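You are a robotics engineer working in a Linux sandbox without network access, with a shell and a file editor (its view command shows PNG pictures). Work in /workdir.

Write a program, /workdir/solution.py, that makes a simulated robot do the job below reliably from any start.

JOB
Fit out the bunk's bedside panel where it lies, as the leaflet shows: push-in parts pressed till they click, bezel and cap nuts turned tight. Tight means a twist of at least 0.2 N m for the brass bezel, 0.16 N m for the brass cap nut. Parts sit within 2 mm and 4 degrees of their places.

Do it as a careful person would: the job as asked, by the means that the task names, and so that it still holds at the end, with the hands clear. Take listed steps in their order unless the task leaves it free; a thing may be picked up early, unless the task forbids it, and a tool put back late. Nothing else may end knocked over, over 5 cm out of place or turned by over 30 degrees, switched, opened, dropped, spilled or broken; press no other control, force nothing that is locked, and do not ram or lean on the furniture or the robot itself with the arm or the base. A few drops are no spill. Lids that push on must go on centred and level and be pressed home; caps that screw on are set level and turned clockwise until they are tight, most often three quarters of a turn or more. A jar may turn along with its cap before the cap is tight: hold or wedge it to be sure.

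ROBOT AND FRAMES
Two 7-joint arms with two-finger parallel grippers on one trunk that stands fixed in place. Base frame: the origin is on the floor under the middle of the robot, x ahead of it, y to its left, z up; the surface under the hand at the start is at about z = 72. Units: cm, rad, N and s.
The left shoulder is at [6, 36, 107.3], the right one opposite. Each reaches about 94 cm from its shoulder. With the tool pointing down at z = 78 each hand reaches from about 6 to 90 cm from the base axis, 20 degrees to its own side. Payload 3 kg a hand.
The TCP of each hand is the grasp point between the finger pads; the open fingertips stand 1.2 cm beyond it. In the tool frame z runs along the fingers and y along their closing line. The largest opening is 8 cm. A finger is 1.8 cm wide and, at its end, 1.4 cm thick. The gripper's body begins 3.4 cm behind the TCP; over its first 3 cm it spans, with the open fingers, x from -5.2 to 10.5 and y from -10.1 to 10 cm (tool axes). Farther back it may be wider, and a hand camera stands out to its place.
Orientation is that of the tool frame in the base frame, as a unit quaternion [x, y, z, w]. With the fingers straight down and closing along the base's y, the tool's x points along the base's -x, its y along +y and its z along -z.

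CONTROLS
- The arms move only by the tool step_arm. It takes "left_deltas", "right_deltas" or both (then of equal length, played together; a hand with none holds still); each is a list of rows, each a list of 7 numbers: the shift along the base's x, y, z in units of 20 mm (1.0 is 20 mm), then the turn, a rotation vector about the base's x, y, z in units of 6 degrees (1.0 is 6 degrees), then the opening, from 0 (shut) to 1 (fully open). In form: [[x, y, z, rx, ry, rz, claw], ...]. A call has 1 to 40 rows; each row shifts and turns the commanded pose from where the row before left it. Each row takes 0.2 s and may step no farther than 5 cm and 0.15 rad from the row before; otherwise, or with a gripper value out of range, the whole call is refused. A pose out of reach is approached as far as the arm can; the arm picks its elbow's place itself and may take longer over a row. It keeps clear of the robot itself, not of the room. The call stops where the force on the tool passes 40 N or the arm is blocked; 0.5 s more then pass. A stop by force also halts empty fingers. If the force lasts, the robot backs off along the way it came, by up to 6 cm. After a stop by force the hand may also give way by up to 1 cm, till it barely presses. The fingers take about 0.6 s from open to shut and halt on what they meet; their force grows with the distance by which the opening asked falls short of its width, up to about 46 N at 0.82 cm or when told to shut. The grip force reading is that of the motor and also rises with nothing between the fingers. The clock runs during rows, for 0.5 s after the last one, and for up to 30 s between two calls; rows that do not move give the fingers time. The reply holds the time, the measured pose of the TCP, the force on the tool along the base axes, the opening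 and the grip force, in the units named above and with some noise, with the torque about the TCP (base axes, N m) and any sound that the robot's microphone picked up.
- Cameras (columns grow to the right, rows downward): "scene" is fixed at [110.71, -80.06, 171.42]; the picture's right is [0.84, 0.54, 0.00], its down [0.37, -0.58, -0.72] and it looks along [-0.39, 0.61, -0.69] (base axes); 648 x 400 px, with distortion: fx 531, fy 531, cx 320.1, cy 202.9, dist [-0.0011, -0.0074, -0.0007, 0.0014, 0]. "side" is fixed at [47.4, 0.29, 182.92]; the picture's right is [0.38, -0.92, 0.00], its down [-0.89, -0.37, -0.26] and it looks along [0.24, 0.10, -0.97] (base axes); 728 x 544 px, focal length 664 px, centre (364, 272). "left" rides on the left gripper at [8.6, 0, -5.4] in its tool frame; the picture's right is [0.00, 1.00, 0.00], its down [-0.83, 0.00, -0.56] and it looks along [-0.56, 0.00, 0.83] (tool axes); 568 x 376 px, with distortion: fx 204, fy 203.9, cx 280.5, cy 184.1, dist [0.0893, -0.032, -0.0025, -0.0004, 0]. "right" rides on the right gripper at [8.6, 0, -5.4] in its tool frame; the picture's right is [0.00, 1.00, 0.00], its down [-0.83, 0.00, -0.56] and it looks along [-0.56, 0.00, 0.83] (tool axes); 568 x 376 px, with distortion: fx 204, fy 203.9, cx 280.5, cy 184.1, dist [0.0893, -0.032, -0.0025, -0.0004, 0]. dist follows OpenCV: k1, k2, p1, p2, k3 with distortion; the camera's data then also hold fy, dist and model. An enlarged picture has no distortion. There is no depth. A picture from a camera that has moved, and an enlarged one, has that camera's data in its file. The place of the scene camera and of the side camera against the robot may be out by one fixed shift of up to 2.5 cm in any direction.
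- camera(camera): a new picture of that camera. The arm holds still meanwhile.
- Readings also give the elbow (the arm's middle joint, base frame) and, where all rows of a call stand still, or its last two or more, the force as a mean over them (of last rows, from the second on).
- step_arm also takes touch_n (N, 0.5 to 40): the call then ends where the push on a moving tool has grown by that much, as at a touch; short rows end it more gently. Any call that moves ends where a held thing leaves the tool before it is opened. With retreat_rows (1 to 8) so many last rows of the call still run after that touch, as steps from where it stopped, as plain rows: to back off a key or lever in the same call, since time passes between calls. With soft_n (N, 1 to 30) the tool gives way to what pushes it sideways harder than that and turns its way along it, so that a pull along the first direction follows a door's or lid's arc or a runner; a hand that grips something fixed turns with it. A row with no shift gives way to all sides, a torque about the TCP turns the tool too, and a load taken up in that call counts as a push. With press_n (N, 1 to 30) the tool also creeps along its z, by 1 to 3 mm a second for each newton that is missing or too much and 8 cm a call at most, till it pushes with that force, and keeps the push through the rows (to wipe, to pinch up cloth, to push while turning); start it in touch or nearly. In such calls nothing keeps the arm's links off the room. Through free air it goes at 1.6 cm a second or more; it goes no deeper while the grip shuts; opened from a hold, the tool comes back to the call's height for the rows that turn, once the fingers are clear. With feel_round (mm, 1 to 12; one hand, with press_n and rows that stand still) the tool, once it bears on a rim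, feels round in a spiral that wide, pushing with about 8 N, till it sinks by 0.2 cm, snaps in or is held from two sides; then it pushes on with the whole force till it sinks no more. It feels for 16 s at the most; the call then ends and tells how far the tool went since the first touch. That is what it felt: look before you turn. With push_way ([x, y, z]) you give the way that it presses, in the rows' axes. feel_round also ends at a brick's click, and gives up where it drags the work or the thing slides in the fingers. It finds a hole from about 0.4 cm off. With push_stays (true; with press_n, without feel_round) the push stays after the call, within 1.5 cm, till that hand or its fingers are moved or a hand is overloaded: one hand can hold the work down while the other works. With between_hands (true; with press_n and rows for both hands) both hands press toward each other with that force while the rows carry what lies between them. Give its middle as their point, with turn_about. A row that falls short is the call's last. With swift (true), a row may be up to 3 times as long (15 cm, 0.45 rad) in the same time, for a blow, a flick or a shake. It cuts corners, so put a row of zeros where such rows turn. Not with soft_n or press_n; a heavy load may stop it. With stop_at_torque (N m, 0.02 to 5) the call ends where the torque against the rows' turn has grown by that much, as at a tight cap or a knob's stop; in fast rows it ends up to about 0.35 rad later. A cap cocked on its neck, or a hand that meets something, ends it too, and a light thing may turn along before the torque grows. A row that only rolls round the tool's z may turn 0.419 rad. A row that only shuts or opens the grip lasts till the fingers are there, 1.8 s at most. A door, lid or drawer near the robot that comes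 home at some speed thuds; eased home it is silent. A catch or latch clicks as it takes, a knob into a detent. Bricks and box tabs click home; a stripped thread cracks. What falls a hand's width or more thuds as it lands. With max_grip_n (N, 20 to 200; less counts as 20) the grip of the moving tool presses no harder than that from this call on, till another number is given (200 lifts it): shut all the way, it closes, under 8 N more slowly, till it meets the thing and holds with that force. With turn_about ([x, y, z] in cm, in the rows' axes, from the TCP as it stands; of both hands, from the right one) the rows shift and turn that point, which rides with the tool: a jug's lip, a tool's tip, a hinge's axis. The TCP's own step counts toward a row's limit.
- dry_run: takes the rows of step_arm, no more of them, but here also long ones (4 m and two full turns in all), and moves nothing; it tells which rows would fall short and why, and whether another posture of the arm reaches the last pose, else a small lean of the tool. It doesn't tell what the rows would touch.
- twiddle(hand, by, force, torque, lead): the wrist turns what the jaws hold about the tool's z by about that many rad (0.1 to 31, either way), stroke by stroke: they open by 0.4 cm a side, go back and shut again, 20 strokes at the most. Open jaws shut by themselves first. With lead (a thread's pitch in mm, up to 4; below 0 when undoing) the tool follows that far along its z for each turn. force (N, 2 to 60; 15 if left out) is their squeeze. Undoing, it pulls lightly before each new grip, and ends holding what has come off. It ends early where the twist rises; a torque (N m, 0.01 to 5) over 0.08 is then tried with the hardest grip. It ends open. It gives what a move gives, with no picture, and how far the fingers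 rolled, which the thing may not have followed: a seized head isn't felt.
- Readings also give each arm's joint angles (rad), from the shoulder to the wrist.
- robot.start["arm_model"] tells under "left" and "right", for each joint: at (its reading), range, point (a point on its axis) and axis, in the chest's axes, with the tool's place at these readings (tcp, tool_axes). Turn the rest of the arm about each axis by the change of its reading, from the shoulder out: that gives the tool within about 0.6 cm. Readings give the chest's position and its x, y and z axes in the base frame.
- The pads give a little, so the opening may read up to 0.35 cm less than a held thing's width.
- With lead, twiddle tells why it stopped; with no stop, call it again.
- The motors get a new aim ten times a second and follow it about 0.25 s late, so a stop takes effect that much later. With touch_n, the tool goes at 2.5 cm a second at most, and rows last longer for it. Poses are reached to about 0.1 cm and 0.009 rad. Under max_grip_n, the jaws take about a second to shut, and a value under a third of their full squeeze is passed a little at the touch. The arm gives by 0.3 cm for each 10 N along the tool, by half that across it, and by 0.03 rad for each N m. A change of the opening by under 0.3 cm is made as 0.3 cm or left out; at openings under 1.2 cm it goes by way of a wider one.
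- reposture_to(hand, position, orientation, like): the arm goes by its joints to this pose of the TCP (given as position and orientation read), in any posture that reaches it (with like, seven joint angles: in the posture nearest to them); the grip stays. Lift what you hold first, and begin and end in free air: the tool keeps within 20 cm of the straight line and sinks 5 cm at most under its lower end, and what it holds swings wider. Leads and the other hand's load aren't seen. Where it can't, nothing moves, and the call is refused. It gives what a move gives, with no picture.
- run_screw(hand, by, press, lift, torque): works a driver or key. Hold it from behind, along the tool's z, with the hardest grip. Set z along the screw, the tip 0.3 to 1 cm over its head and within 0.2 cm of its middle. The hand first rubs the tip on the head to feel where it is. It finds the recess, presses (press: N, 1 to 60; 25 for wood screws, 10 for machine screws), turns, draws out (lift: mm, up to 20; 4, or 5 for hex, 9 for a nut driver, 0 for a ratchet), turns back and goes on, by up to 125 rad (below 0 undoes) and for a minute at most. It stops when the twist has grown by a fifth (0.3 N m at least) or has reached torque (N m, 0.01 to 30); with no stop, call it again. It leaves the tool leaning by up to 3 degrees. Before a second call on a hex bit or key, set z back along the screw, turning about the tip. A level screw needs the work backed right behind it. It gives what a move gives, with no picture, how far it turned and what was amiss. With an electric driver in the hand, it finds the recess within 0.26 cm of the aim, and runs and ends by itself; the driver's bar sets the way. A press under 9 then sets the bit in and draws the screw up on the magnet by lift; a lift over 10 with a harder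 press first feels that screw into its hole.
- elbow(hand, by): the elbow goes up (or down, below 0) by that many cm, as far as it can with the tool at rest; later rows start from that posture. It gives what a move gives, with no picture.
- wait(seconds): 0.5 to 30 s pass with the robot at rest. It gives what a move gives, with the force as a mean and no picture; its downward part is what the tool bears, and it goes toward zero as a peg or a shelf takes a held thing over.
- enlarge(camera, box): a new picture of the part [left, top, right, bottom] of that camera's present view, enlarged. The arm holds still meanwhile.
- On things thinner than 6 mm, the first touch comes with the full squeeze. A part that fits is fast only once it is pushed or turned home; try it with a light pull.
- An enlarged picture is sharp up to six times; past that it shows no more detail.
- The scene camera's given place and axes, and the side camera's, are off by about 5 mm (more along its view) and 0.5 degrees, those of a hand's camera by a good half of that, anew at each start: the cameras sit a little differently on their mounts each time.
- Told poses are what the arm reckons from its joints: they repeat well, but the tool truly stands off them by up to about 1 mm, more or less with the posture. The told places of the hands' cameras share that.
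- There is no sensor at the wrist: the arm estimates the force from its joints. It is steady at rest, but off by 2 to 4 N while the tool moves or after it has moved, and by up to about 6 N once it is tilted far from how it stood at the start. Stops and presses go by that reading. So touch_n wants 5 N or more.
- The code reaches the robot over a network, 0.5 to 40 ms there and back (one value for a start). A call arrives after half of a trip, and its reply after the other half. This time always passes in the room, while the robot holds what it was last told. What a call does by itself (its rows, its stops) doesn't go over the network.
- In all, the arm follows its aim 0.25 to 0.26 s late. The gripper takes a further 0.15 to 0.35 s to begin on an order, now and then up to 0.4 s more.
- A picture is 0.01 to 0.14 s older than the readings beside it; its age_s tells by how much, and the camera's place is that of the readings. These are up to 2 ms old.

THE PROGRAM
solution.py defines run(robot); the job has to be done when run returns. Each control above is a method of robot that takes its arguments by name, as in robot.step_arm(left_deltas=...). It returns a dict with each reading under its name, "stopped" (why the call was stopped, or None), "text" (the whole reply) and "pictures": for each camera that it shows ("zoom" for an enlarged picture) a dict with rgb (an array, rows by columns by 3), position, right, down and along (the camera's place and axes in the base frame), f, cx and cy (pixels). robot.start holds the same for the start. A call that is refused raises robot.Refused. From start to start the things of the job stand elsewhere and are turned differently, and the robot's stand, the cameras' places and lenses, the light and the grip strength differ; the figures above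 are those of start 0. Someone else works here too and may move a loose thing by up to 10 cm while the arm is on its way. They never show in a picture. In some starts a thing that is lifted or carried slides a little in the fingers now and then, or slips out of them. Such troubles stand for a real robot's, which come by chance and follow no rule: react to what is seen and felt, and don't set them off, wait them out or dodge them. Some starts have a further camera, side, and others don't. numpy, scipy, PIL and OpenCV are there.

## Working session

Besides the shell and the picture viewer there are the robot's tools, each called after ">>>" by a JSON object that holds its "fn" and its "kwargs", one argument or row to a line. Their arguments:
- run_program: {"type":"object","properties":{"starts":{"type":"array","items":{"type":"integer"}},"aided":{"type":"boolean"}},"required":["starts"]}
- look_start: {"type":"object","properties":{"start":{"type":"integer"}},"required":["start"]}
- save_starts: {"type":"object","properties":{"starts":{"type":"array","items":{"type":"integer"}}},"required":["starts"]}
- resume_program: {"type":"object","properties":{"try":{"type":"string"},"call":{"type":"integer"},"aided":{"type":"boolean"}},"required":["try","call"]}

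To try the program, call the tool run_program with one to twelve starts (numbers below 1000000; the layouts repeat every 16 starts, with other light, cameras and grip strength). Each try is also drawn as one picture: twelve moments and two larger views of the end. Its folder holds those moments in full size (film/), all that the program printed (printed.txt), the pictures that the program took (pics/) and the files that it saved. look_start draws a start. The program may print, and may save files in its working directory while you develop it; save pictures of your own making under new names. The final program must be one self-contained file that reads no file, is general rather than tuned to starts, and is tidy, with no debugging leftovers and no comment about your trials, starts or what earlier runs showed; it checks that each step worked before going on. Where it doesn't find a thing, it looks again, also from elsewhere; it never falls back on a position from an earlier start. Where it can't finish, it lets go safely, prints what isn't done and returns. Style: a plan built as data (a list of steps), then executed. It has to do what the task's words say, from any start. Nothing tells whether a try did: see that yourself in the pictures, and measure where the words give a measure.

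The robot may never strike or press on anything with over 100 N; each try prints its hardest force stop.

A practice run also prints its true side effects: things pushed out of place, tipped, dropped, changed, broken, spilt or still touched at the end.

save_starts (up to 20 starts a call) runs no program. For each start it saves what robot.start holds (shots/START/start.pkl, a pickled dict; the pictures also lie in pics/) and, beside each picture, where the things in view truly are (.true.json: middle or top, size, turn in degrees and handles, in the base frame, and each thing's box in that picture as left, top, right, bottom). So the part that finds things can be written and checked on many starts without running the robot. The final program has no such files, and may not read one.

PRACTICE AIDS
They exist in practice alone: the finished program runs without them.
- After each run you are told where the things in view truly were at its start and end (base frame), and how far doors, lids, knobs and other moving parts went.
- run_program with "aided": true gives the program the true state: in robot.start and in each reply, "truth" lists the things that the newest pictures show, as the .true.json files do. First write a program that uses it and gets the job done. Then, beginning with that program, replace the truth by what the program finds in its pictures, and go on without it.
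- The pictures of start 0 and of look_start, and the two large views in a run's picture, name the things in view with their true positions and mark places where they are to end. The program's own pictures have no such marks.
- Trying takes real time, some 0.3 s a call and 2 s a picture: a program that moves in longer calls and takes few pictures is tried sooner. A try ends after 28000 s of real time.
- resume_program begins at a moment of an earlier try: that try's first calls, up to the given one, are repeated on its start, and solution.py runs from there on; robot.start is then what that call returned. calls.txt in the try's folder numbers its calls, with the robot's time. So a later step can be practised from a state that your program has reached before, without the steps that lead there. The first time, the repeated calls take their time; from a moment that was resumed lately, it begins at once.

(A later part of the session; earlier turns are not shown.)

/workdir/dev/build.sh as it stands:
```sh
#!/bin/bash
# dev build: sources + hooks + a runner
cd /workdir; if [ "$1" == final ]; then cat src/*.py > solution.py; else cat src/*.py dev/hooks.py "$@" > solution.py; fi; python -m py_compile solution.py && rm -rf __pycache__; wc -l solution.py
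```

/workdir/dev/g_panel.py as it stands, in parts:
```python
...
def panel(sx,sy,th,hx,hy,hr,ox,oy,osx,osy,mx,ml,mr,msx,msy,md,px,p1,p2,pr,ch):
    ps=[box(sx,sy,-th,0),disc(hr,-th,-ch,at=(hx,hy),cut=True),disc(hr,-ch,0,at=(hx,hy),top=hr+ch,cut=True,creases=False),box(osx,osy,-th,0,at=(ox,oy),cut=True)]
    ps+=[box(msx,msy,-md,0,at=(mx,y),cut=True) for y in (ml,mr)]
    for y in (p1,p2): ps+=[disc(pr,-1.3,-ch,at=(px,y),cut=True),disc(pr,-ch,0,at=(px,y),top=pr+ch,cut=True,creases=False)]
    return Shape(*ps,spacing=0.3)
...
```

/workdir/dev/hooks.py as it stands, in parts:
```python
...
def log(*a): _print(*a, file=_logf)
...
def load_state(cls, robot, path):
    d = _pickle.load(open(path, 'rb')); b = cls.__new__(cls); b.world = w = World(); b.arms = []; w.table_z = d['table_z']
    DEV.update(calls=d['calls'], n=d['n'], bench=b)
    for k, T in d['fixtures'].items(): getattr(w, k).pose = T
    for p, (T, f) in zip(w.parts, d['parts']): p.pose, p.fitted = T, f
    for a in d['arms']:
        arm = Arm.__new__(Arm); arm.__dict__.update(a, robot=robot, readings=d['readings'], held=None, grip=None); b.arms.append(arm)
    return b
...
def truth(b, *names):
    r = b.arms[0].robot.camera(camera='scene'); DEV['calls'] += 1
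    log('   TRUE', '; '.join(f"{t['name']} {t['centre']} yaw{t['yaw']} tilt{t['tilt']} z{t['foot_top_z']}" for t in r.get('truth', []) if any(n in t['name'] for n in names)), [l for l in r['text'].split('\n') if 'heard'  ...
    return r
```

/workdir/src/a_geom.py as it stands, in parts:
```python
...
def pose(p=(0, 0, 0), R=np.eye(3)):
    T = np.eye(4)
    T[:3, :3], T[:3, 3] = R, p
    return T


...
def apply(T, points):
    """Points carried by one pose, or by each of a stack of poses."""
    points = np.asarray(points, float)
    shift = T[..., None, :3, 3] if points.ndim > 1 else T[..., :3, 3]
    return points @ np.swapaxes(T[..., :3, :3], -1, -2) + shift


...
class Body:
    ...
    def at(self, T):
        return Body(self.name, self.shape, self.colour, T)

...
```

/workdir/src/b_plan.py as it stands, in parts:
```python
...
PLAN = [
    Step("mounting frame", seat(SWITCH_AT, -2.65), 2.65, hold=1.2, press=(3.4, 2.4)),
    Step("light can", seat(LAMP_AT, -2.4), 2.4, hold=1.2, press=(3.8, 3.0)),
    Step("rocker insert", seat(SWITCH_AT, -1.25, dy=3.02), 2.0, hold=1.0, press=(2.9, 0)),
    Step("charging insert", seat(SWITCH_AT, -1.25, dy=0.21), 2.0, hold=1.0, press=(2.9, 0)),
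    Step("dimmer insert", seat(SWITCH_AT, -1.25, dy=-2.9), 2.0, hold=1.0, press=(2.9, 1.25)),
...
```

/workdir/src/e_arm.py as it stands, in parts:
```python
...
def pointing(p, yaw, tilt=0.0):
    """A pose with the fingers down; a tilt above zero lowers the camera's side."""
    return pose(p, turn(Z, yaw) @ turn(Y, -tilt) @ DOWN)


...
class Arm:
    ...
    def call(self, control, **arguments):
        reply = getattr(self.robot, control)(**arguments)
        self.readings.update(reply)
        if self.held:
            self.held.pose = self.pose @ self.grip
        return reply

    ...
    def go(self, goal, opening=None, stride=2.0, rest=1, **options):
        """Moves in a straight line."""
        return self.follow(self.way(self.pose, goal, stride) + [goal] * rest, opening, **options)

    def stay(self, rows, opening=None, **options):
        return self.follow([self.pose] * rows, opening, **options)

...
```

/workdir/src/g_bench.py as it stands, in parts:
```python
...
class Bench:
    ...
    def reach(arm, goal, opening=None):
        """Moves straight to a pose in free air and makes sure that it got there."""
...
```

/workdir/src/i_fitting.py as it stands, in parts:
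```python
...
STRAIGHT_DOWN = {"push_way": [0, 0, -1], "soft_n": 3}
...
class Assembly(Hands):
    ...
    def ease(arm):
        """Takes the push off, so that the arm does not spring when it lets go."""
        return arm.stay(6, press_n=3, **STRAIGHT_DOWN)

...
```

```bash
cd /workdir; cat > dev/r_x2.py <<'E'
def run(robot):
    b = load_state(Assembly, robot, '/workdir/runs/019_start0/s10.state'); arm=b.arms[0]
    seat=apply(b.world.panel.pose@PLAN[9].seat,(0,0,0)); at=lambda z,yaw=-45: pointing(seat+z*Z,yaw)
    class Done(Exception): pass
    def c(r):
        if 'snap' in r['text']: raise Done
    try:
        log('VARIANT grip, press, turn'); b.reach(arm,at(2.4)); arm.stay(5,0)
        for f in (15,30): c(arm.stay(9,press_n=f,**STRAIGHT_DOWN))
        truth(b,'can','bezel')
        c(arm.call('step_arm',left_deltas=[[0,0,0,0,0,-1,0]]*10,press_n=30,push_way=[0,0,-1],stop_at_torque=0.4)); truth(b,'can','bezel')
        c(b.ease(arm)); arm.stay(4,7)
        log('VARIANT fingertips on bezel'); b.reach(arm,at(6)); arm.stay(4,4.4); arm.go(at(4.5),stride=0.3,touch_n=6)
        for f in (15,30): c(arm.stay(9,press_n=f,**STRAIGHT_DOWN))
        c(b.ease(arm)); truth(b,'can','bezel')
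        log('VARIANT fingertips on lens'); b.reach(arm,at(6)); arm.stay(4,0); arm.go(at(3.6),stride=0.3,touch_n=6)
        for f in (15,30): c(arm.stay(9,press_n=f,**STRAIGHT_DOWN))
        c(b.ease(arm))
    except Done: log('SNAPPED')
    truth(b,'can','bezel')
E
dev/build.sh dev/r_x2.py
```

```text
1947 solution.py
```

>>> {"fn": "resume_program", "kwargs": {
  "try": "019_start0",
  "call": 432,
  "aided": true
}}

```text
start 0: the program ran to its end; ended at 869 s after 21 calls; force stops 0; side effects: bed light lens is still touched; picture: runs/022_start0/film.png
truly, at the start (base frame, cm): opal lens middle [58.6, 42.6, 72.6], turned -104.0 degrees; ledge board middle [83.4, 38.5, 74.9], turned -90.0 degrees; book bar middle [56.7, 7.1, 72.5], turned 81.0 degrees; light can middle [67.7, 53.1, 73.9], turned -85.0 degrees; lamp module middle [90.2, 36.6, 73.4], turned 118.0 degrees; brass bezel middle [58.5, 33.9, 73.5], turned -46.0 degrees; mounting frame middle [63.4, -19.8, 73.7], turned 95.0 degrees; rocker insert middle [88.7, -9.1, 72.8], turned 8.0 degrees; charging insert middle [56.7, -28.8, 73.0], turned 135.0 degrees; dimmer insert middle [87.4, -22.7, 73.2], turned 33.0 degrees; switch cover middle [65.4, -34.6, 72.6], turned -88.0 degrees; dimmer knob middle [56.8, -36.3, 72.8], turned 116.0 degrees; left ledge bracket middle [75.9, 43.5, 76.7], turned -90.0 degrees; brass cap nut middle [85.6, -29.9, 72.9], turned 103.0 degrees; right ledge bracket middle [75.9, 33.5, 76.7], turned -90.0 degrees; brass cap nut middle [55.3, -9.9, 72.9], turned 173.0 degrees
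truly, at the end (base frame, cm): opal lens middle [76.9, 17.1, 77.4], turned -24.0 degrees; ledge board middle [83.4, 38.5, 74.9], turned -90.0 degrees; book bar middle [56.7, 7.1, 72.5], turned 81.0 degrees; light can middle [76.9, 17.1, 74.6], turned 22.0 degrees; brass bezel middle [76.9, 17.1, 77.3], turned -57.0 degrees; rocker insert middle [77.4, 0.6, 75.4], turned -90.0 degrees; charging insert middle [77.4, -2.2, 75.4], turned -90.0 degrees; dimmer insert middle [77.4, -5.3, 75.9], turned -90.0 degrees; switch cover middle [77.4, -2.4, 75.7], turned -90.0 degrees; dimmer knob middle [77.4, -5.3, 77.6], turned 178.0 degrees; left ledge bracket middle [75.9, 43.5, 76.7], turned -90.0 degrees; brass cap nut middle [85.6, -29.9, 72.9], turned 103.0 degrees; right ledge bracket middle [75.9, 33.5, 76.7], turned -90.0 degrees; brass cap nut middle [55.3, -9.9, 72.9], turned 173.0 degrees; turned peg middle [76.7, -28.0, 73.0], turned 145.0 degrees; turned peg middle [75.6, -33.0, 73.0], turned -151.0 degrees
```

```bash
cd /workdir; cat $(ls -d runs/0*_start0 | tail -1)/log.txt | sed "s/ M\[[^]]*\]//; s/'push_way': \[0, 0, -1\]//; s/  */ /g; s/ #[0-9]* [0-9]*s l//; s/tilt0 //g; s/, , 'soft_n': 3//; s/'hand': 'left', //; s/, 'torque.*2} ->//; s/\[7[67].., 17.., 7....\] //g" | cut -c1-200
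```

```text
VARIANT grip, press, turn
 step14 -> [76.91 17. 77.8 ] y-44.9 t-0.0 r0.0 w6.60 F[-2. 1.2 2. ] 
 step5 -> [76.92 17. 77.81] y-44.8 t-0.0 r0.0 w5.65 F[-2.1 1. 2.1] 
 step9 {'press_n': 15} -> [76.97 16.98 77.78] y-44.9 t0.1 r0.0 w5.65 F[-5. 1.1 14.5] 
 step9 {'press_n': 30} -> [76.97 16.97 77.62] y-45.4 t0.3 r-0.0 w5.62 F[-1.5 0.7 28.9] 
 TRUE light can [76.9, 17.0, 74.6] yaw22.0 z[72.7, 76.5]; brass bezel [76.9, 17.0, 77.3] yaw1.0 z[75.9, 78.8] 
 step10 {'press_n': 30, , 'stop_at_torque': 0.4} -> [76.93 16.96 77.59] y-105.6 t-0.4 r0.0 w5.62 F[-3.4 2.1 27.8] 
 TRUE light can [76.9, 17.0, 74.6] yaw22.0 z[72.7, 76.5]; brass bezel [76.9, 17.0, 77.3] yaw-59.0 z[75.8, 78.8] 
 step6 {'press_n': 3} -> [76.83 17.02 77.61] y-105.5 t-0.5 r0.3 w5.62 F[1.2 1.4 3. ] 
 step4 -> [76.84 17.02 77.6 ] y-105.5 t-0.3 r0.1 w7.03 F[-2.1 1.9 0.6] 
VARIANT fingertips on bezel
 step9 -> [76.89 17.06 81.29] y-45.0 t0.2 r0.2 w7.03 F[-2.3 1.7 -0.6] 
 step4 -> [76.89 17.06 81.29] y-45.0 t0.2 r0.2 w4.42 F[-2.2 1.6 -0.4] 
 step6 {'touch_n': 6} -> [76.87 17.02 80.04] y-45.0 t-0.4 r0.2 w4.42 F[-3. 1.5 1.2] stopped in row 6 (left hand): TOUCH; 
 step9 {'press_n': 15} -> [76.91 17.03 80.02] y-45.2 t0.0 r-0.1 w4.40 F[-4.2 2.2 14.1] 
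 step9 {'press_n': 30} -> [76.91 17.03 80.01] y-45.2 t0.3 r-0.0 w4.40 F[-6.2 2.6 29.7] 
 step6 {'press_n': 3} -> [76.76 17.02 80.06] y-45.1 t-0.1 r-0.1 w4.45 F[-0.7 2.7 4.3] 
 TRUE light can [76.9, 17.1, 74.6] yaw22.0 z[72.7, 76.5]; brass bezel [76.9, 17.1, 77.3] yaw-57.0 z[75.8, 78.8] 
VARIANT fingertips on lens
 step2 -> [76.91 17.05 81.39] y-45.0 t-0.2 r-0.4 w4.42 F[-2.6 0.3 -1.5] 
 step4 -> [76.87 17.06 81.4 ] y-45.0 t-0.1 r0.1 w0.00 F[-1.9 0.8 -0.4] 
 step9 {'touch_n': 6} -> [77.05 17.04 79.31] y-45.0 t-0.1 r0.1 w0.00 F[-2.3 0.4 4.5] 
 step9 {'press_n': 15} -> [77.1 17.02 79.31] y-45.0 t0.1 r0.1 w0.00 F[-3.2 -0.1 16.5] heard: snap
SNAPPED
 TRUE light can [76.9, 17.1, 74.6] yaw22.0 z[72.7, 76.5]; brass bezel [76.9, 17.1, 77.3] yaw-57.0 z[75.8, 78.8] 
```

```bash
cd /workdir; ls; ls src dev runs; wc -l src/*.py; cat dev/build.sh
```

```text
dev
pics
runs
shots
solution.py
src
start0
dev:
a_geom.py
build.sh
cal0.pkl
d1.py
d2.py
dev_starts.py
dev_starts2.py
dimfit.py
e1.py
e2.py
e3.py
e4.py
g_fix.py
g_fix2.py
g_hand.py
g_lay.py
g_panel.py
g_panel2.py
g_panel3.py
g_panel4.py
g_parts.py
g_parts2.py
g_parts3.py
g_parts4.py
g_parts5.py
gfit.py
hooks.py
kin.py
lg.sh
lib.py
mont.py
r_survey.py
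r_x1.py
r_x2.py
show.py
t_cal.py
t_col.py
t_col2.py
t_far.py
t_find.py
t_leaf.py
t_plan.py
t_post.py
t_rack.py
xlib.py

runs:
001_start0
003_start0
004_start0
005_start0
006_start1
006_start11
006_start3
006_start6
007_start0
007_start1
008_start0
008_start1
009_start0
010_start0
011_start0
012_start0
013_start0
014_start0
015_start0
016_start0
017_start0
018_start0
019_start0
020_start0
021_start0
022_start0

src:
a_geom.py
b_parts.py
b_plan.py
c_vision.py
d_world.py
e_arm.py
f_planner.py
g_bench.py
h_hands.py
i_fitting.py
  264 src/a_geom.py
  144 src/b_parts.py
   41 src/b_plan.py
  260 src/c_vision.py
  242 src/d_world.py
  149 src/e_arm.py
  324 src/f_planner.py
  137 src/g_bench.py
  110 src/h_hands.py
  155 src/i_fitting.py
 1826 total
#!/bin/bash
# dev build: sources + hooks + a runner
cd /workdir; if [ "$1" == final ]; then cat src/*.py > solution.py; else cat src/*.py dev/hooks.py "$@" > solution.py; fi; python -m py_compile solution.py && rm -rf __pycache__; wc -l solution.py
```

```bash
cd /workdir; cat src/a_geom.py src/b_parts.py src/b_plan.py
```

```text
import itertools
from dataclasses import dataclass, field
from functools import cache, cached_property

import cv2
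import numpy as np
from scipy.spatial.transform import Rotation

# ---------------------------------------------------------------- geometry

X, Y, Z = np.eye(3)


def unit(v):
    v = np.asarray(v, float)
    return v / np.maximum(np.linalg.norm(v, axis=-1, keepdims=True), 1e-12)


def norm(v):
    return np.linalg.norm(v, axis=-1)


def turn(axis, degrees):
    """The rotation matrix of a turn about an axis."""
    return cv2.Rodrigues(unit(axis) * np.radians(degrees))[0]


def rotvec(R):
    return Rotation.from_matrix(R).as_rotvec()


def pose(p=(0, 0, 0), R=np.eye(3)):
    T = np.eye(4)
    T[:3, :3], T[:3, 3] = R, p
    return T


def placed(x=0.0, y=0.0, z=0.0, yaw=0.0):
    return pose((x, y, z), turn(Z, yaw))


def inv(T):
    return pose(-T[:3, :3].T @ T[:3, 3], T[:3, :3].T)


def apply(T, points):
    """Points carried by one pose, or by each of a stack of poses."""
    points = np.asarray(points, float)
    shift = T[..., None, :3, 3] if points.ndim > 1 else T[..., :3, 3]
    return points @ np.swapaxes(T[..., :3, :3], -1, -2) + shift


def shifted(T, d):
    return pose(T[:3, 3] + d, T[:3, :3])


def raised(T, dz):
    return shifted(T, dz * Z)


def motion(twist):
    """The pose made of a shift and a rotation vector, or a stack of them."""
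    twist = np.asarray(twist, float)
    T = np.zeros(twist.shape[:-1] + (4, 4))
    T[..., :3, :3] = Rotation.from_rotvec(twist[..., 3:]).as_matrix()
    T[..., :3, 3], T[..., 3, 3] = twist[..., :3], 1
    return T


def angle_between(a, b):
    return np.degrees(np.arccos(np.clip((unit(a) * unit(b)).sum(-1), -1, 1)))


def heading(v):
    return np.degrees(np.arctan2(v[..., 1], v[..., 0]))


def wrapped(degrees):
    return (degrees + 180) % 360 - 180


def grid(*axes):
    return np.stack(np.meshgrid(*axes, indexing="ij"), -1).reshape(-1, len(axes)).astype(float)


def spread(low, high, step):
    """Evenly spaced values from low to high, at most a step apart."""
    return np.linspace(low, high, int(np.ceil((high - low) / step - 1e-9)) + 1)


def fractions(length, spacing, least=1):
    n = max(least, int(length / spacing + 0.437))
    return (np.arange(n) + 0.5) / n


def along(a, b, spacing):
    t = fractions(norm(b - a), spacing)[:, None]
    return a + t * (b - a), np.tile(unit(b - a), (len(t), 1))


# ------------------------------------------------------------------ shapes

@dataclass
class Piece:
    """A box or a round piece along z, whose half sizes may taper from z0 to z1."""
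    round: bool
    centre: tuple
    z0: float
    z1: float
    low: tuple
    high: tuple
    cut: bool = False
    creases: bool = True

    def half(self, z):
        t = np.clip((z - self.z0) / (self.z1 - self.z0), 0, 1)
        return [a + (b - a) * t for a, b in zip(self.low, self.high)]

    def distance(self, P):
        x, y, z = P[..., 0] - self.centre[0], P[..., 1] - self.centre[1], P[..., 2]
        a, b = self.low if self.low == self.high else self.half(z)
        side = np.hypot(x, y) - a if self.round else np.maximum(np.abs(x) - a, np.abs(y) - b)
        return np.maximum(side, np.maximum(self.z0 - z, z - self.z1))

    def span(self, origin, ray):
        """Where rays enter the piece and where they leave it."""
        x, y, z = (origin - [*self.centre, self.z0]).T
        dx, dy, dz = ray.T
        height = self.z1 - self.z0
        slopes = [(b - a) / height for a, b in zip(self.low, self.high)]
        walls = [(-dz, z), (dz, height - z)]
        enter, leave = np.full(len(ray), -1e9), np.full(len(ray), 1e9)
        if self.round:
            r, dr = self.low[0] + slopes[0] * z, slopes[0] * dz
            a, b, c = dx * dx + dy * dy - dr * dr + 1e-14, x * dx + y * dy - r * dr, x * x + y * y - r * r
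            root = np.sqrt(np.maximum(b * b - a * c, 0))
            first, second = (-b - root) / a, (-b + root) / a
            enter = np.where((a > 0) | (dr > 0), first, enter)
            leave = np.where((a > 0) | (dr < 0), second, leave)
        else:
            for p, d, half, slope in zip((x, y), (dx, dy), self.low, slopes):
                walls += [(side * d - slope * dz, half + slope * z - side * p) for side in (1, -1)]
        for rate, room in walls:
            t = room / (rate + 1e-14)
            enter = np.where(rate <= -1e-14, np.maximum(enter, t), enter)
            leave = np.where(rate > -1e-14, np.minimum(leave, t), leave)
        return enter, leave

    def corners(self, z):
        a, b = self.half(z)
        return np.array([[a, b, z], [-a, b, z], [-a, -b, z], [a, -b, z]]) + [*self.centre, 0]

    def edges(self, spacing):
        """Points on the piece's edges with their tangents."""
        if self.round:
            for z, r in ((self.z0, self.low[0]), (self.z1, self.high[0])):
                t = 2 * np.pi * fractions(2 * np.pi * r, spacing, 12)
                c, s = np.cos(t), np.sin(t)
                yield np.c_[r * c, r * s, 0 * t + z] + [*self.centre, 0], np.c_[-s, c, 0 * t]
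        else:
            low, high = self.corners(self.z0), self.corners(self.z1)
            for i in range(4):
                for a, b in ((low[i - 1], low[i]), (high[i - 1], high[i]), (low[i], high[i])):
                    yield along(a, b, spacing)

    def limbs(self, eye, spacing):
        """Points on the two lines along which a round piece turns away from the eye."""
        r0, r1 = self.low[0], self.high[0]
        e = eye - [*self.centre, self.z0]
        c = (r0 + (r1 - r0) / (self.z1 - self.z0) * e[2]) / max(np.hypot(*e[:2]), 1e-9)
        if abs(c) < 1:
            for t in np.arctan2(e[1], e[0]) + np.arccos(c) * np.array([1, -1]):
                u = np.array([np.cos(t), np.sin(t), 0])
                yield along(r0 * u + [*self.centre, self.z0], r1 * u + [*self.centre, self.z1], spacing)


def box(sx, sy, z0, z1, at=(0, 0), foot=0.0, **kind):
    """A box; its foot is smaller than its top by `foot` on every side."""
    return Piece(False, at, z0, z1, (sx / 2 - foot, sy / 2 - foot), (sx / 2, sy / 2), **kind)


def disc(r, z0, z1, at=(0, 0), top=None, **kind):
    top = r if top is None else top
    return Piece(True, at, z0, z1, (r, r), (top, top), **kind)


def lathe(*profile, **kind):
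    return [disc(r0, z0, z1, top=r1, **kind) for (z0, r0), (z1, r1) in zip(profile, profile[1:])]


class Shape:
    """A rigid thing made of pieces that are added or cut away in their order."""

    def __init__(self, *pieces, spacing=0.2):
        self.pieces, self.spacing = pieces, spacing
        self.corners = np.vstack([p.corners(z) for p in pieces if not p.cut for z in (p.z0, p.z1)])
        self.low, self.high = self.corners.min(0), self.corners.max(0)
        self.middle = (self.low + self.high) / 2
        self.radius = norm(self.high - self.low) / 2

    @cached_property
    def creases(self):
        """Points on the shape's sharp edges, with their tangents."""
        edges = [e for p in self.pieces if p.creases for e in p.edges(self.spacing)]
        P, D = (np.vstack(part) for part in zip(*edges))
        u = unit(np.cross(D, [0.31, 0.53, 0.79]))
        t = np.linspace(0, 2 * np.pi, 36, endpoint=False)[:, None, None]
        filled = (self.distance(P + 0.02 * (np.cos(t) * u + np.sin(t) * np.cross(D, u))) < 0).mean(0)
        first = np.zeros(len(P), bool)
        first[np.unique(np.round(P, 3) + 0.0, axis=0, return_index=True)[1]] = True
        keep = first & (abs(filled - 0.5) > 0.1) & (abs(filled - 0.5) < 0.45)
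        return P[keep], D[keep]

    @cached_property
    def hull(self):
        """Points on the edges of the solid pieces."""
        return np.vstack([P for p in self.pieces if not p.cut for P, _ in p.edges(0.5)])

    def distance(self, P):
        """A signed distance to the surface, below zero inside."""
        d = np.full(P.shape[:-1], 1e3)
        for piece in self.pieces:
            d = np.maximum(d, -piece.distance(P)) if piece.cut else np.minimum(d, piece.distance(P))
        return d

    def outline(self, eye):
        """Points of all creases and limbs for an eye in the shape's frame, hidden or not."""
        limbs = [e for p in self.pieces if p.round and not p.cut for e in p.limbs(eye, self.spacing)]
        limbs = [(p, d) for p, d in limbs if np.abs(self.distance(p)).max() < 0.01]
        return [np.vstack(part) for part in zip(self.creases, *limbs)]

    def cast(self, origin, ray):
        """How far unit rays go until they meet the shape."""
        origin = np.broadcast_to(origin, ray.shape)
        to_middle = self.middle - origin
        near = (to_middle ** 2).sum(1) - np.maximum((to_middle * ray).sum(1), 0) ** 2 < self.radius ** 2
        spans = [piece.span(origin[near], ray[near]) for piece in self.pieces]
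        t = np.array([span[piece.cut] for piece, span in zip(self.pieces, spans)]) + 1e-4
        solid = np.zeros(t.shape, bool)
        for piece, (enter, leave) in zip(self.pieces, spans):
            within = (t > enter) & (t < leave)
            solid = solid & ~within if piece.cut else solid | within
        depth = np.full(len(ray), np.inf)
        depth[near] = np.where(solid & (t > 0), t, np.inf).min(0)
        return depth


@dataclass(eq=False)
class Body:
    """A shape at a pose in the base frame; the pose is None while it is not known."""
    name: str
    shape: Shape
    colour: str
    pose: np.ndarray = None

    @property
    def middle(self):
        return apply(self.pose, self.shape.middle)

    def at(self, T):
        return Body(self.name, self.shape, self.colour, T)

    def cast(self, origin, ray):
        return self.shape.cast(apply(inv(self.pose), origin), ray @ self.pose[:3, :3])


# ---------------------------------------------- the things of the job, in cm

LAMP_AT, SWITCH_AT = (5.0, 10.5), (5.5, -9.0)
MORTISES_AT = (-6.75, 15.0), (-6.75, -5.0)
PEG_HOLES_AT = (-6.2, -10.0), (-6.2, -15.0)
POCKETS = (-3.02, 1.6, 2.4), (-0.21, 2.0, 2.0), (2.9, 2.38, 2.38)
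PANEL_HEIGHT = 3.15


def bore(r, z0, z1, at=(0, 0), lead=0.1):
    """A round hole with a lead-in at its top."""
    return [disc(r, z0, z1 - lead, at, cut=True), disc(r, z1 - lead, z1, at, r + lead, cut=True, creases=False)]


def pin(z0, z1, at=(0, 0)):
    return [disc(0.3, z0, z1 - 0.08, at), disc(0.3, z1 - 0.08, z1, at, 0.22)]


def insert(sx, sy, *more):
    return Shape(box(sx, sy, 0, 0.12, foot=0.12), box(sx, sy, 0.12, 2.9), *more, spacing=0.1)


def bracket(side):
    return Shape(box(1.0, 3.6, -1.4, -1.25, foot=0.12), box(1.0, 3.6, -1.25, 0), box(1.8, 6.5, 0, 5),
                 box(0.7, 1.09, 0, 5, (0.55 * side, -2), cut=True), disc(0.3, 5, 7, (0, 2)))


PANEL = Shape(box(22, 36, -1.9, 0), *bore(2.33, -1.9, 0, LAMP_AT), box(3.54, 9.34, -1.9, 0, SWITCH_AT, cut=True),
              *[box(3.65, 1.045, -1.4, 0, at, cut=True) for at in MORTISES_AT],
              *[piece for at in PEG_HOLES_AT for piece in bore(0.61, -1.4, 0, at)], spacing=0.25)
JIG = Shape(box(25, 4.4, 0, 2.2, (0, 17.4)), box(25, 4.4, 0, 2.2, (0, -17.4)), spacing=1)
RACK = Shape(box(12, 21, 0, 1.9), spacing=0.5)
RACK_SLOTS = {"left ledge bracket": placed(-3, 5, 1.9, -90), "right ledge bracket": placed(-3, -5, 1.9, -90),
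              "ledge board": placed(4.5, 0, 0.4, -90)}
BLOCK = Shape(box(5, 9, 0, 1.8), *bore(0.64, 0.4, 1.8, (0, 2.4)), *bore(0.64, 0.4, 1.8, (0, -2.4)))
LEAFLET = Shape(Piece(False, (14.1, 0), 0, 26.5, (14.1, 21.25), (0.05, 21.25)), spacing=1)


@dataclass(eq=False)
class Kind:
    """What a part looks like, how it can lie and how it can be held."""
    shape: Shape
    colour: str
    ups: list           # the directions of its own that can point up when it lies; the usual one first
    pinches: list       # (closing line, points for the TCP), with the widest opening where that is limited
    round: bool = False
    alike: list = field(default_factory=list)     # turns after which it fits just as well
    mistakes: list = field(default_factory=list)  # turns about its middle after which it only looks nearly the same

    @cached_property
    def rests(self):
        """Its poses on a surface at height 0, with its middle over the origin."""
        rests = []
        for up in unit(self.ups):
            R = turn(np.cross(up, Z) if abs(up[2]) < 1 else X, angle_between(up, Z))
            x, y, _ = R @ self.shape.middle
            rests.append(pose((-x, -y, -(self.shape.hull @ up).min()), R))
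        return rests


def turned(shape, colour, heights, ups, offsets=(0,)):
    pinches = [(Y, grid(offsets, [0], heights)), (Z, grid([0, 0.4, 0.8], [0], [shape.middle[2]]))]
    return Kind(shape, colour, ups, pinches, round=True)


def boxy(shape, colour, ups, mistakes=()):
    offsets = np.array([-0.9, -0.45, 0, 0.45, 0.9])
    heights = [1.45, 1.8, 2.3, 2.8, 3.3]
    pinches = [(Y, grid(offsets, [0], heights)), (X, grid([0], offsets, heights)),
               (Z, grid(offsets, offsets, [shape.middle[2]]))]
    return Kind(shape, colour, ups, pinches, mistakes=mistakes)


def holed(top, *pieces, depth, room):
    holes = [box(a + room, b + room, top - depth, top, (x, 0), cut=True) for x, a, b in POCKETS]
    return Shape(*pieces, *holes)


HALF_TURN = [turn(Z, 180)]
KINDS = {
    "light can": turned(
        Shape(disc(2.18, 0, 0.12, top=2.3), disc(2.3, 0.12, 2.4), disc(2.85, 2.4, 2.7), disc(2.3, 2.7, 3.8),
              disc(2.12, 2.0, 3.7, cut=True, creases=False), disc(2.12, 3.7, 3.8, cut=True)),
        "black", [1.4, 1.9, 2.5, 3.0, 3.5, 3.8, 4.1], [Z, -Z, (1, 0, 0.24)], (0, 0.6)),
    "lamp module": turned(
        Shape(*lathe((0, 1.88), (0.12, 2.0), (2.66, 2.0), (2.78, 1.88)), disc(1.6, 2.78, 2.805), disc(0.68, 2.805, 2.83)),
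        "metal", [-0.2, 0.6, 1.4, 2.0, 2.6, 3.1], [Z, -Z, X], (0, 0.6)),
    "opal lens": turned(
        Shape(disc(2.3, 0, 1.11), disc(2.3, 1.11, 1.3, top=0.8, creases=False), disc(2.12, 0, 0.8, cut=True)),
        "white", [-0.6, -0.3, 1.4, 1.55, 1.7], [Z, -Z], (0, 0.6)),
    "brass bezel": turned(
        Shape(disc(2.9, 0, 2.62), disc(2.9, 2.62, 2.97, top=2.7), disc(2.45, 0, 2.7, cut=True),
              disc(1.89, 2.7, 2.97, cut=True)),
        "brass", [0.4, 1.2, 1.8, 2.3], [Z, -Z, X], (0, 0.6)),
    "dimmer knob": turned(
        Shape(disc(1.1, 0, 1.37), disc(1.1, 1.37, 1.57, top=0.98), disc(0.3, 0, 1.0, cut=True), spacing=0.1),
        "black", [-0.2, 0.15, 0.8, 1.4, 1.7], [Z, -Z, X], (0, 0.6)),
    "brass cap nut": turned(
        Shape(disc(0.8, 0, 0.39), disc(1.25, 0.39, 1.39),
              *lathe((1.39, 1.25), (1.62, 0.95), (1.76, 0.55), (1.8, 0.15), creases=False),
              disc(0.31, 0, 1.2, cut=True), spacing=0.1),
        "brass", [0.0, 0.35, 0.9, 1.4, 1.7], [Z, -Z, X], (0, 0.6)),
    "peg": turned(
        Shape(disc(0.48, 0, 0.12, top=0.6, creases=False), disc(0.6, 0.12, 1.4), disc(0.9, 1.4, 1.8, top=0.88),
              *lathe((1.8, 0.88), (2.4, 0.68), (3.2, 0.6), (4.2, 0.53), (5.4, 0.53), creases=False),
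              *lathe((5.4, 0.53), (5.7, 1.1), (6.2, 1.1), (6.6, 0.68)), spacing=0.12),
        "brown", [4.0, 5.9, 6.3], [(1, 0, 0.05), Z, -Z], (0, 0.45, 0.7)),
    "rocker insert": boxy(
        insert(1.6, 2.4, box(1.17, 1.8, 2.9, 3.13), Piece(False, (0, 0), 2.96, 3.13, (0.585, 0), (0.585, 0.9), cut=True)),
        "white", [X, Z, -Z, Y], [turn(X, 180)]),
    "charging insert": boxy(
        insert(2.0, 2.0, *[box(0.93, 0.33, 2.87, 2.9, (0, y), cut=True) for y in (-0.4, 0.4)]),
        "blue", [X, Z, -Z, Y], [turn(X, 180), turn(Z, 90)]),
    "dimmer insert": boxy(
        insert(2.36, 2.36, *pin(2.9, 3.9)), "black", [X, Z]),
    "mounting frame": Kind(
        holed(3.4, box(9.3, 3.5, 0, 0.12, foot=0.12), box(9.3, 3.5, 0.12, 2.65),
              box(10.6, 4.4, 2.65, 3.4), depth=2.0, room=0.05),
        "orange", [Z, -Z, (0, 1, 0.17), (0, -1, 0.17)],
        [(Y, grid([-1.5, 0, 1.5], [0], [0.4, 1.5, 2.4, 3.2, 4.05, 4.3])),
         (Z, grid([-1.6, 1.3], [-1.5, 0, 1.5], [1.7])), (X, grid([4.7], [-0.35, 0, 0.35], [3.9, 4.2]), 0.7)]),
    "switch cover": Kind(
        holed(1.17, box(11.6, 5.2, 0, 1.17), box(10.75, 4.55, 0, 0.89, cut=True), depth=0.28, room=0.17),
        "brass", [Z, -Z],
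        [(Y, grid([-1.5, 0, 1.5], [0], [-0.6, -0.3, 1.4, 1.55, 1.7])),
         (X, grid([5.0], [-0.35, 0, 0.35], [1.4, 1.7]), 0.7)]),
    "left ledge bracket": Kind(
        bracket(1), "wood", [X, -X, Y, -Y],
        [(X, grid([0], [-0.4, 0.4], [2.5, 3.8, 4.5])), (Y, grid([-0.6, 0, 0.6], [0], [2.5, 3.8, 4.5]))]),
    "right ledge bracket": Kind(
        bracket(-1), "wood", [X, -X, Y, -Y],
        [(X, grid([0], [-0.4, 0.4], [2.5, 3.8, 4.5])), (Y, grid([-0.6, 0, 0.6], [0], [2.5, 3.8, 4.5]))]),
    "ledge board": Kind(
        Shape(box(19.3, 1.0, 0, 5.0), spacing=0.25), "wood", [Z, Y, -Y],
        [(Y, grid([-2.5, 0, 2.5], [0], [2.5, 3.5, 4.3])), (Z, grid([-2.5, 0, 2.5], [-0.9, 0, 0.9], [2.5]))],
        alike=HALF_TURN),
    "book bar": Kind(
        Shape(box(22.4, 1.8, 0, 1.0), *bore(0.34, 0, 1, (10, 0)), *bore(0.34, 0, 1, (-10, 0))),
        "brown", [Z, Y],
        [(Y, grid([-5, -3, 0, 3, 5], [0], [-0.4, 0.5, 1.4, 1.6])), (Z, grid([-3, 0, 3], [-0.7, 0, 0.7], [0.5]))],
        alike=HALF_TURN),
}


# ----------------------------------------------------------------- the plan

@dataclass
class Step:
    """One part to fit. Poses and points are in the panel's frame, whose origin is the middle of its top."""
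    part: str
    seat: np.ndarray    # the part's pose when it is home
    travel: float       # how far it goes from first entering until it is home
    how: str = "click"  # "click", "lay" or "screw"
    hold: float = 0.0   # how far it has to be in before it may be let go
    press: tuple = None  # its height where fingertips can press it home, and their opening for that
    torque: float = 0.0
    pitch: float = 0.0  # mm


def seat(at, z, dx=0.0, dy=0.0):
    return placed(at[0] + dx, at[1] + dy, z, -90)


PLAN = [
    Step("mounting frame", seat(SWITCH_AT, -2.65), 2.65, hold=1.2, press=(3.4, 2.4)),
    Step("light can", seat(LAMP_AT, -2.4), 2.4, hold=1.2, press=(3.8, 3.0)),
    Step("rocker insert", seat(SWITCH_AT, -1.25, dy=3.02), 2.0, hold=1.0, press=(2.9, 0)),
    Step("charging insert", seat(SWITCH_AT, -1.25, dy=0.21), 2.0, hold=1.0, press=(2.9, 0)),
    Step("dimmer insert", seat(SWITCH_AT, -1.25, dy=-2.9), 2.0, hold=1.0, press=(2.9, 1.25)),
    Step("lamp module", seat(LAMP_AT, -0.4), 1.8, hold=1.0, press=(2.8, 0)),
    Step("switch cover", seat(SWITCH_AT, 0.0), 0.9, hold=0.5, press=(1.17, 2.9)),
    Step("opal lens", seat(LAMP_AT, 1.6), 0.8, hold=0.4, press=(1.3, 0)),
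    Step("dimmer knob", seat(SWITCH_AT, 1.7, dy=-2.9), 0.95, hold=0.5, press=(1.57, 0)),
    Step("brass bezel", seat(LAMP_AT, 0.3), 2.4, "screw", hold=1.0, torque=0.2, pitch=2.0),
    Step("left ledge bracket", seat(MORTISES_AT[0], 0.0), 1.4, hold=0.9, press=(5, 0)),
    Step("right ledge bracket", seat(MORTISES_AT[1], 0.0), 1.4, hold=0.9, press=(5, 0)),
    Step("ledge board", seat((-8.75, 5.0), 0.0), 5.0, hold=3.0, press=(5, 0)),
    Step("book bar", seat((-4.75, 5.0), 5.0), 2.0, "lay", hold=1.2),
    Step("brass cap nut", seat(MORTISES_AT[0], 6.0, dx=2.0), 1.0, "screw", hold=0.1, torque=0.16, pitch=1.0),
    Step("brass cap nut", seat(MORTISES_AT[1], 6.0, dx=2.0), 1.0, "screw", hold=0.1, torque=0.16, pitch=1.0),
    Step("peg", seat(PEG_HOLES_AT[0], -1.4), 1.4, hold=0.8, press=(6.6, 0)),
    Step("peg", seat(PEG_HOLES_AT[1], -1.4), 1.4, hold=0.8, press=(6.6, 0)),
]
```

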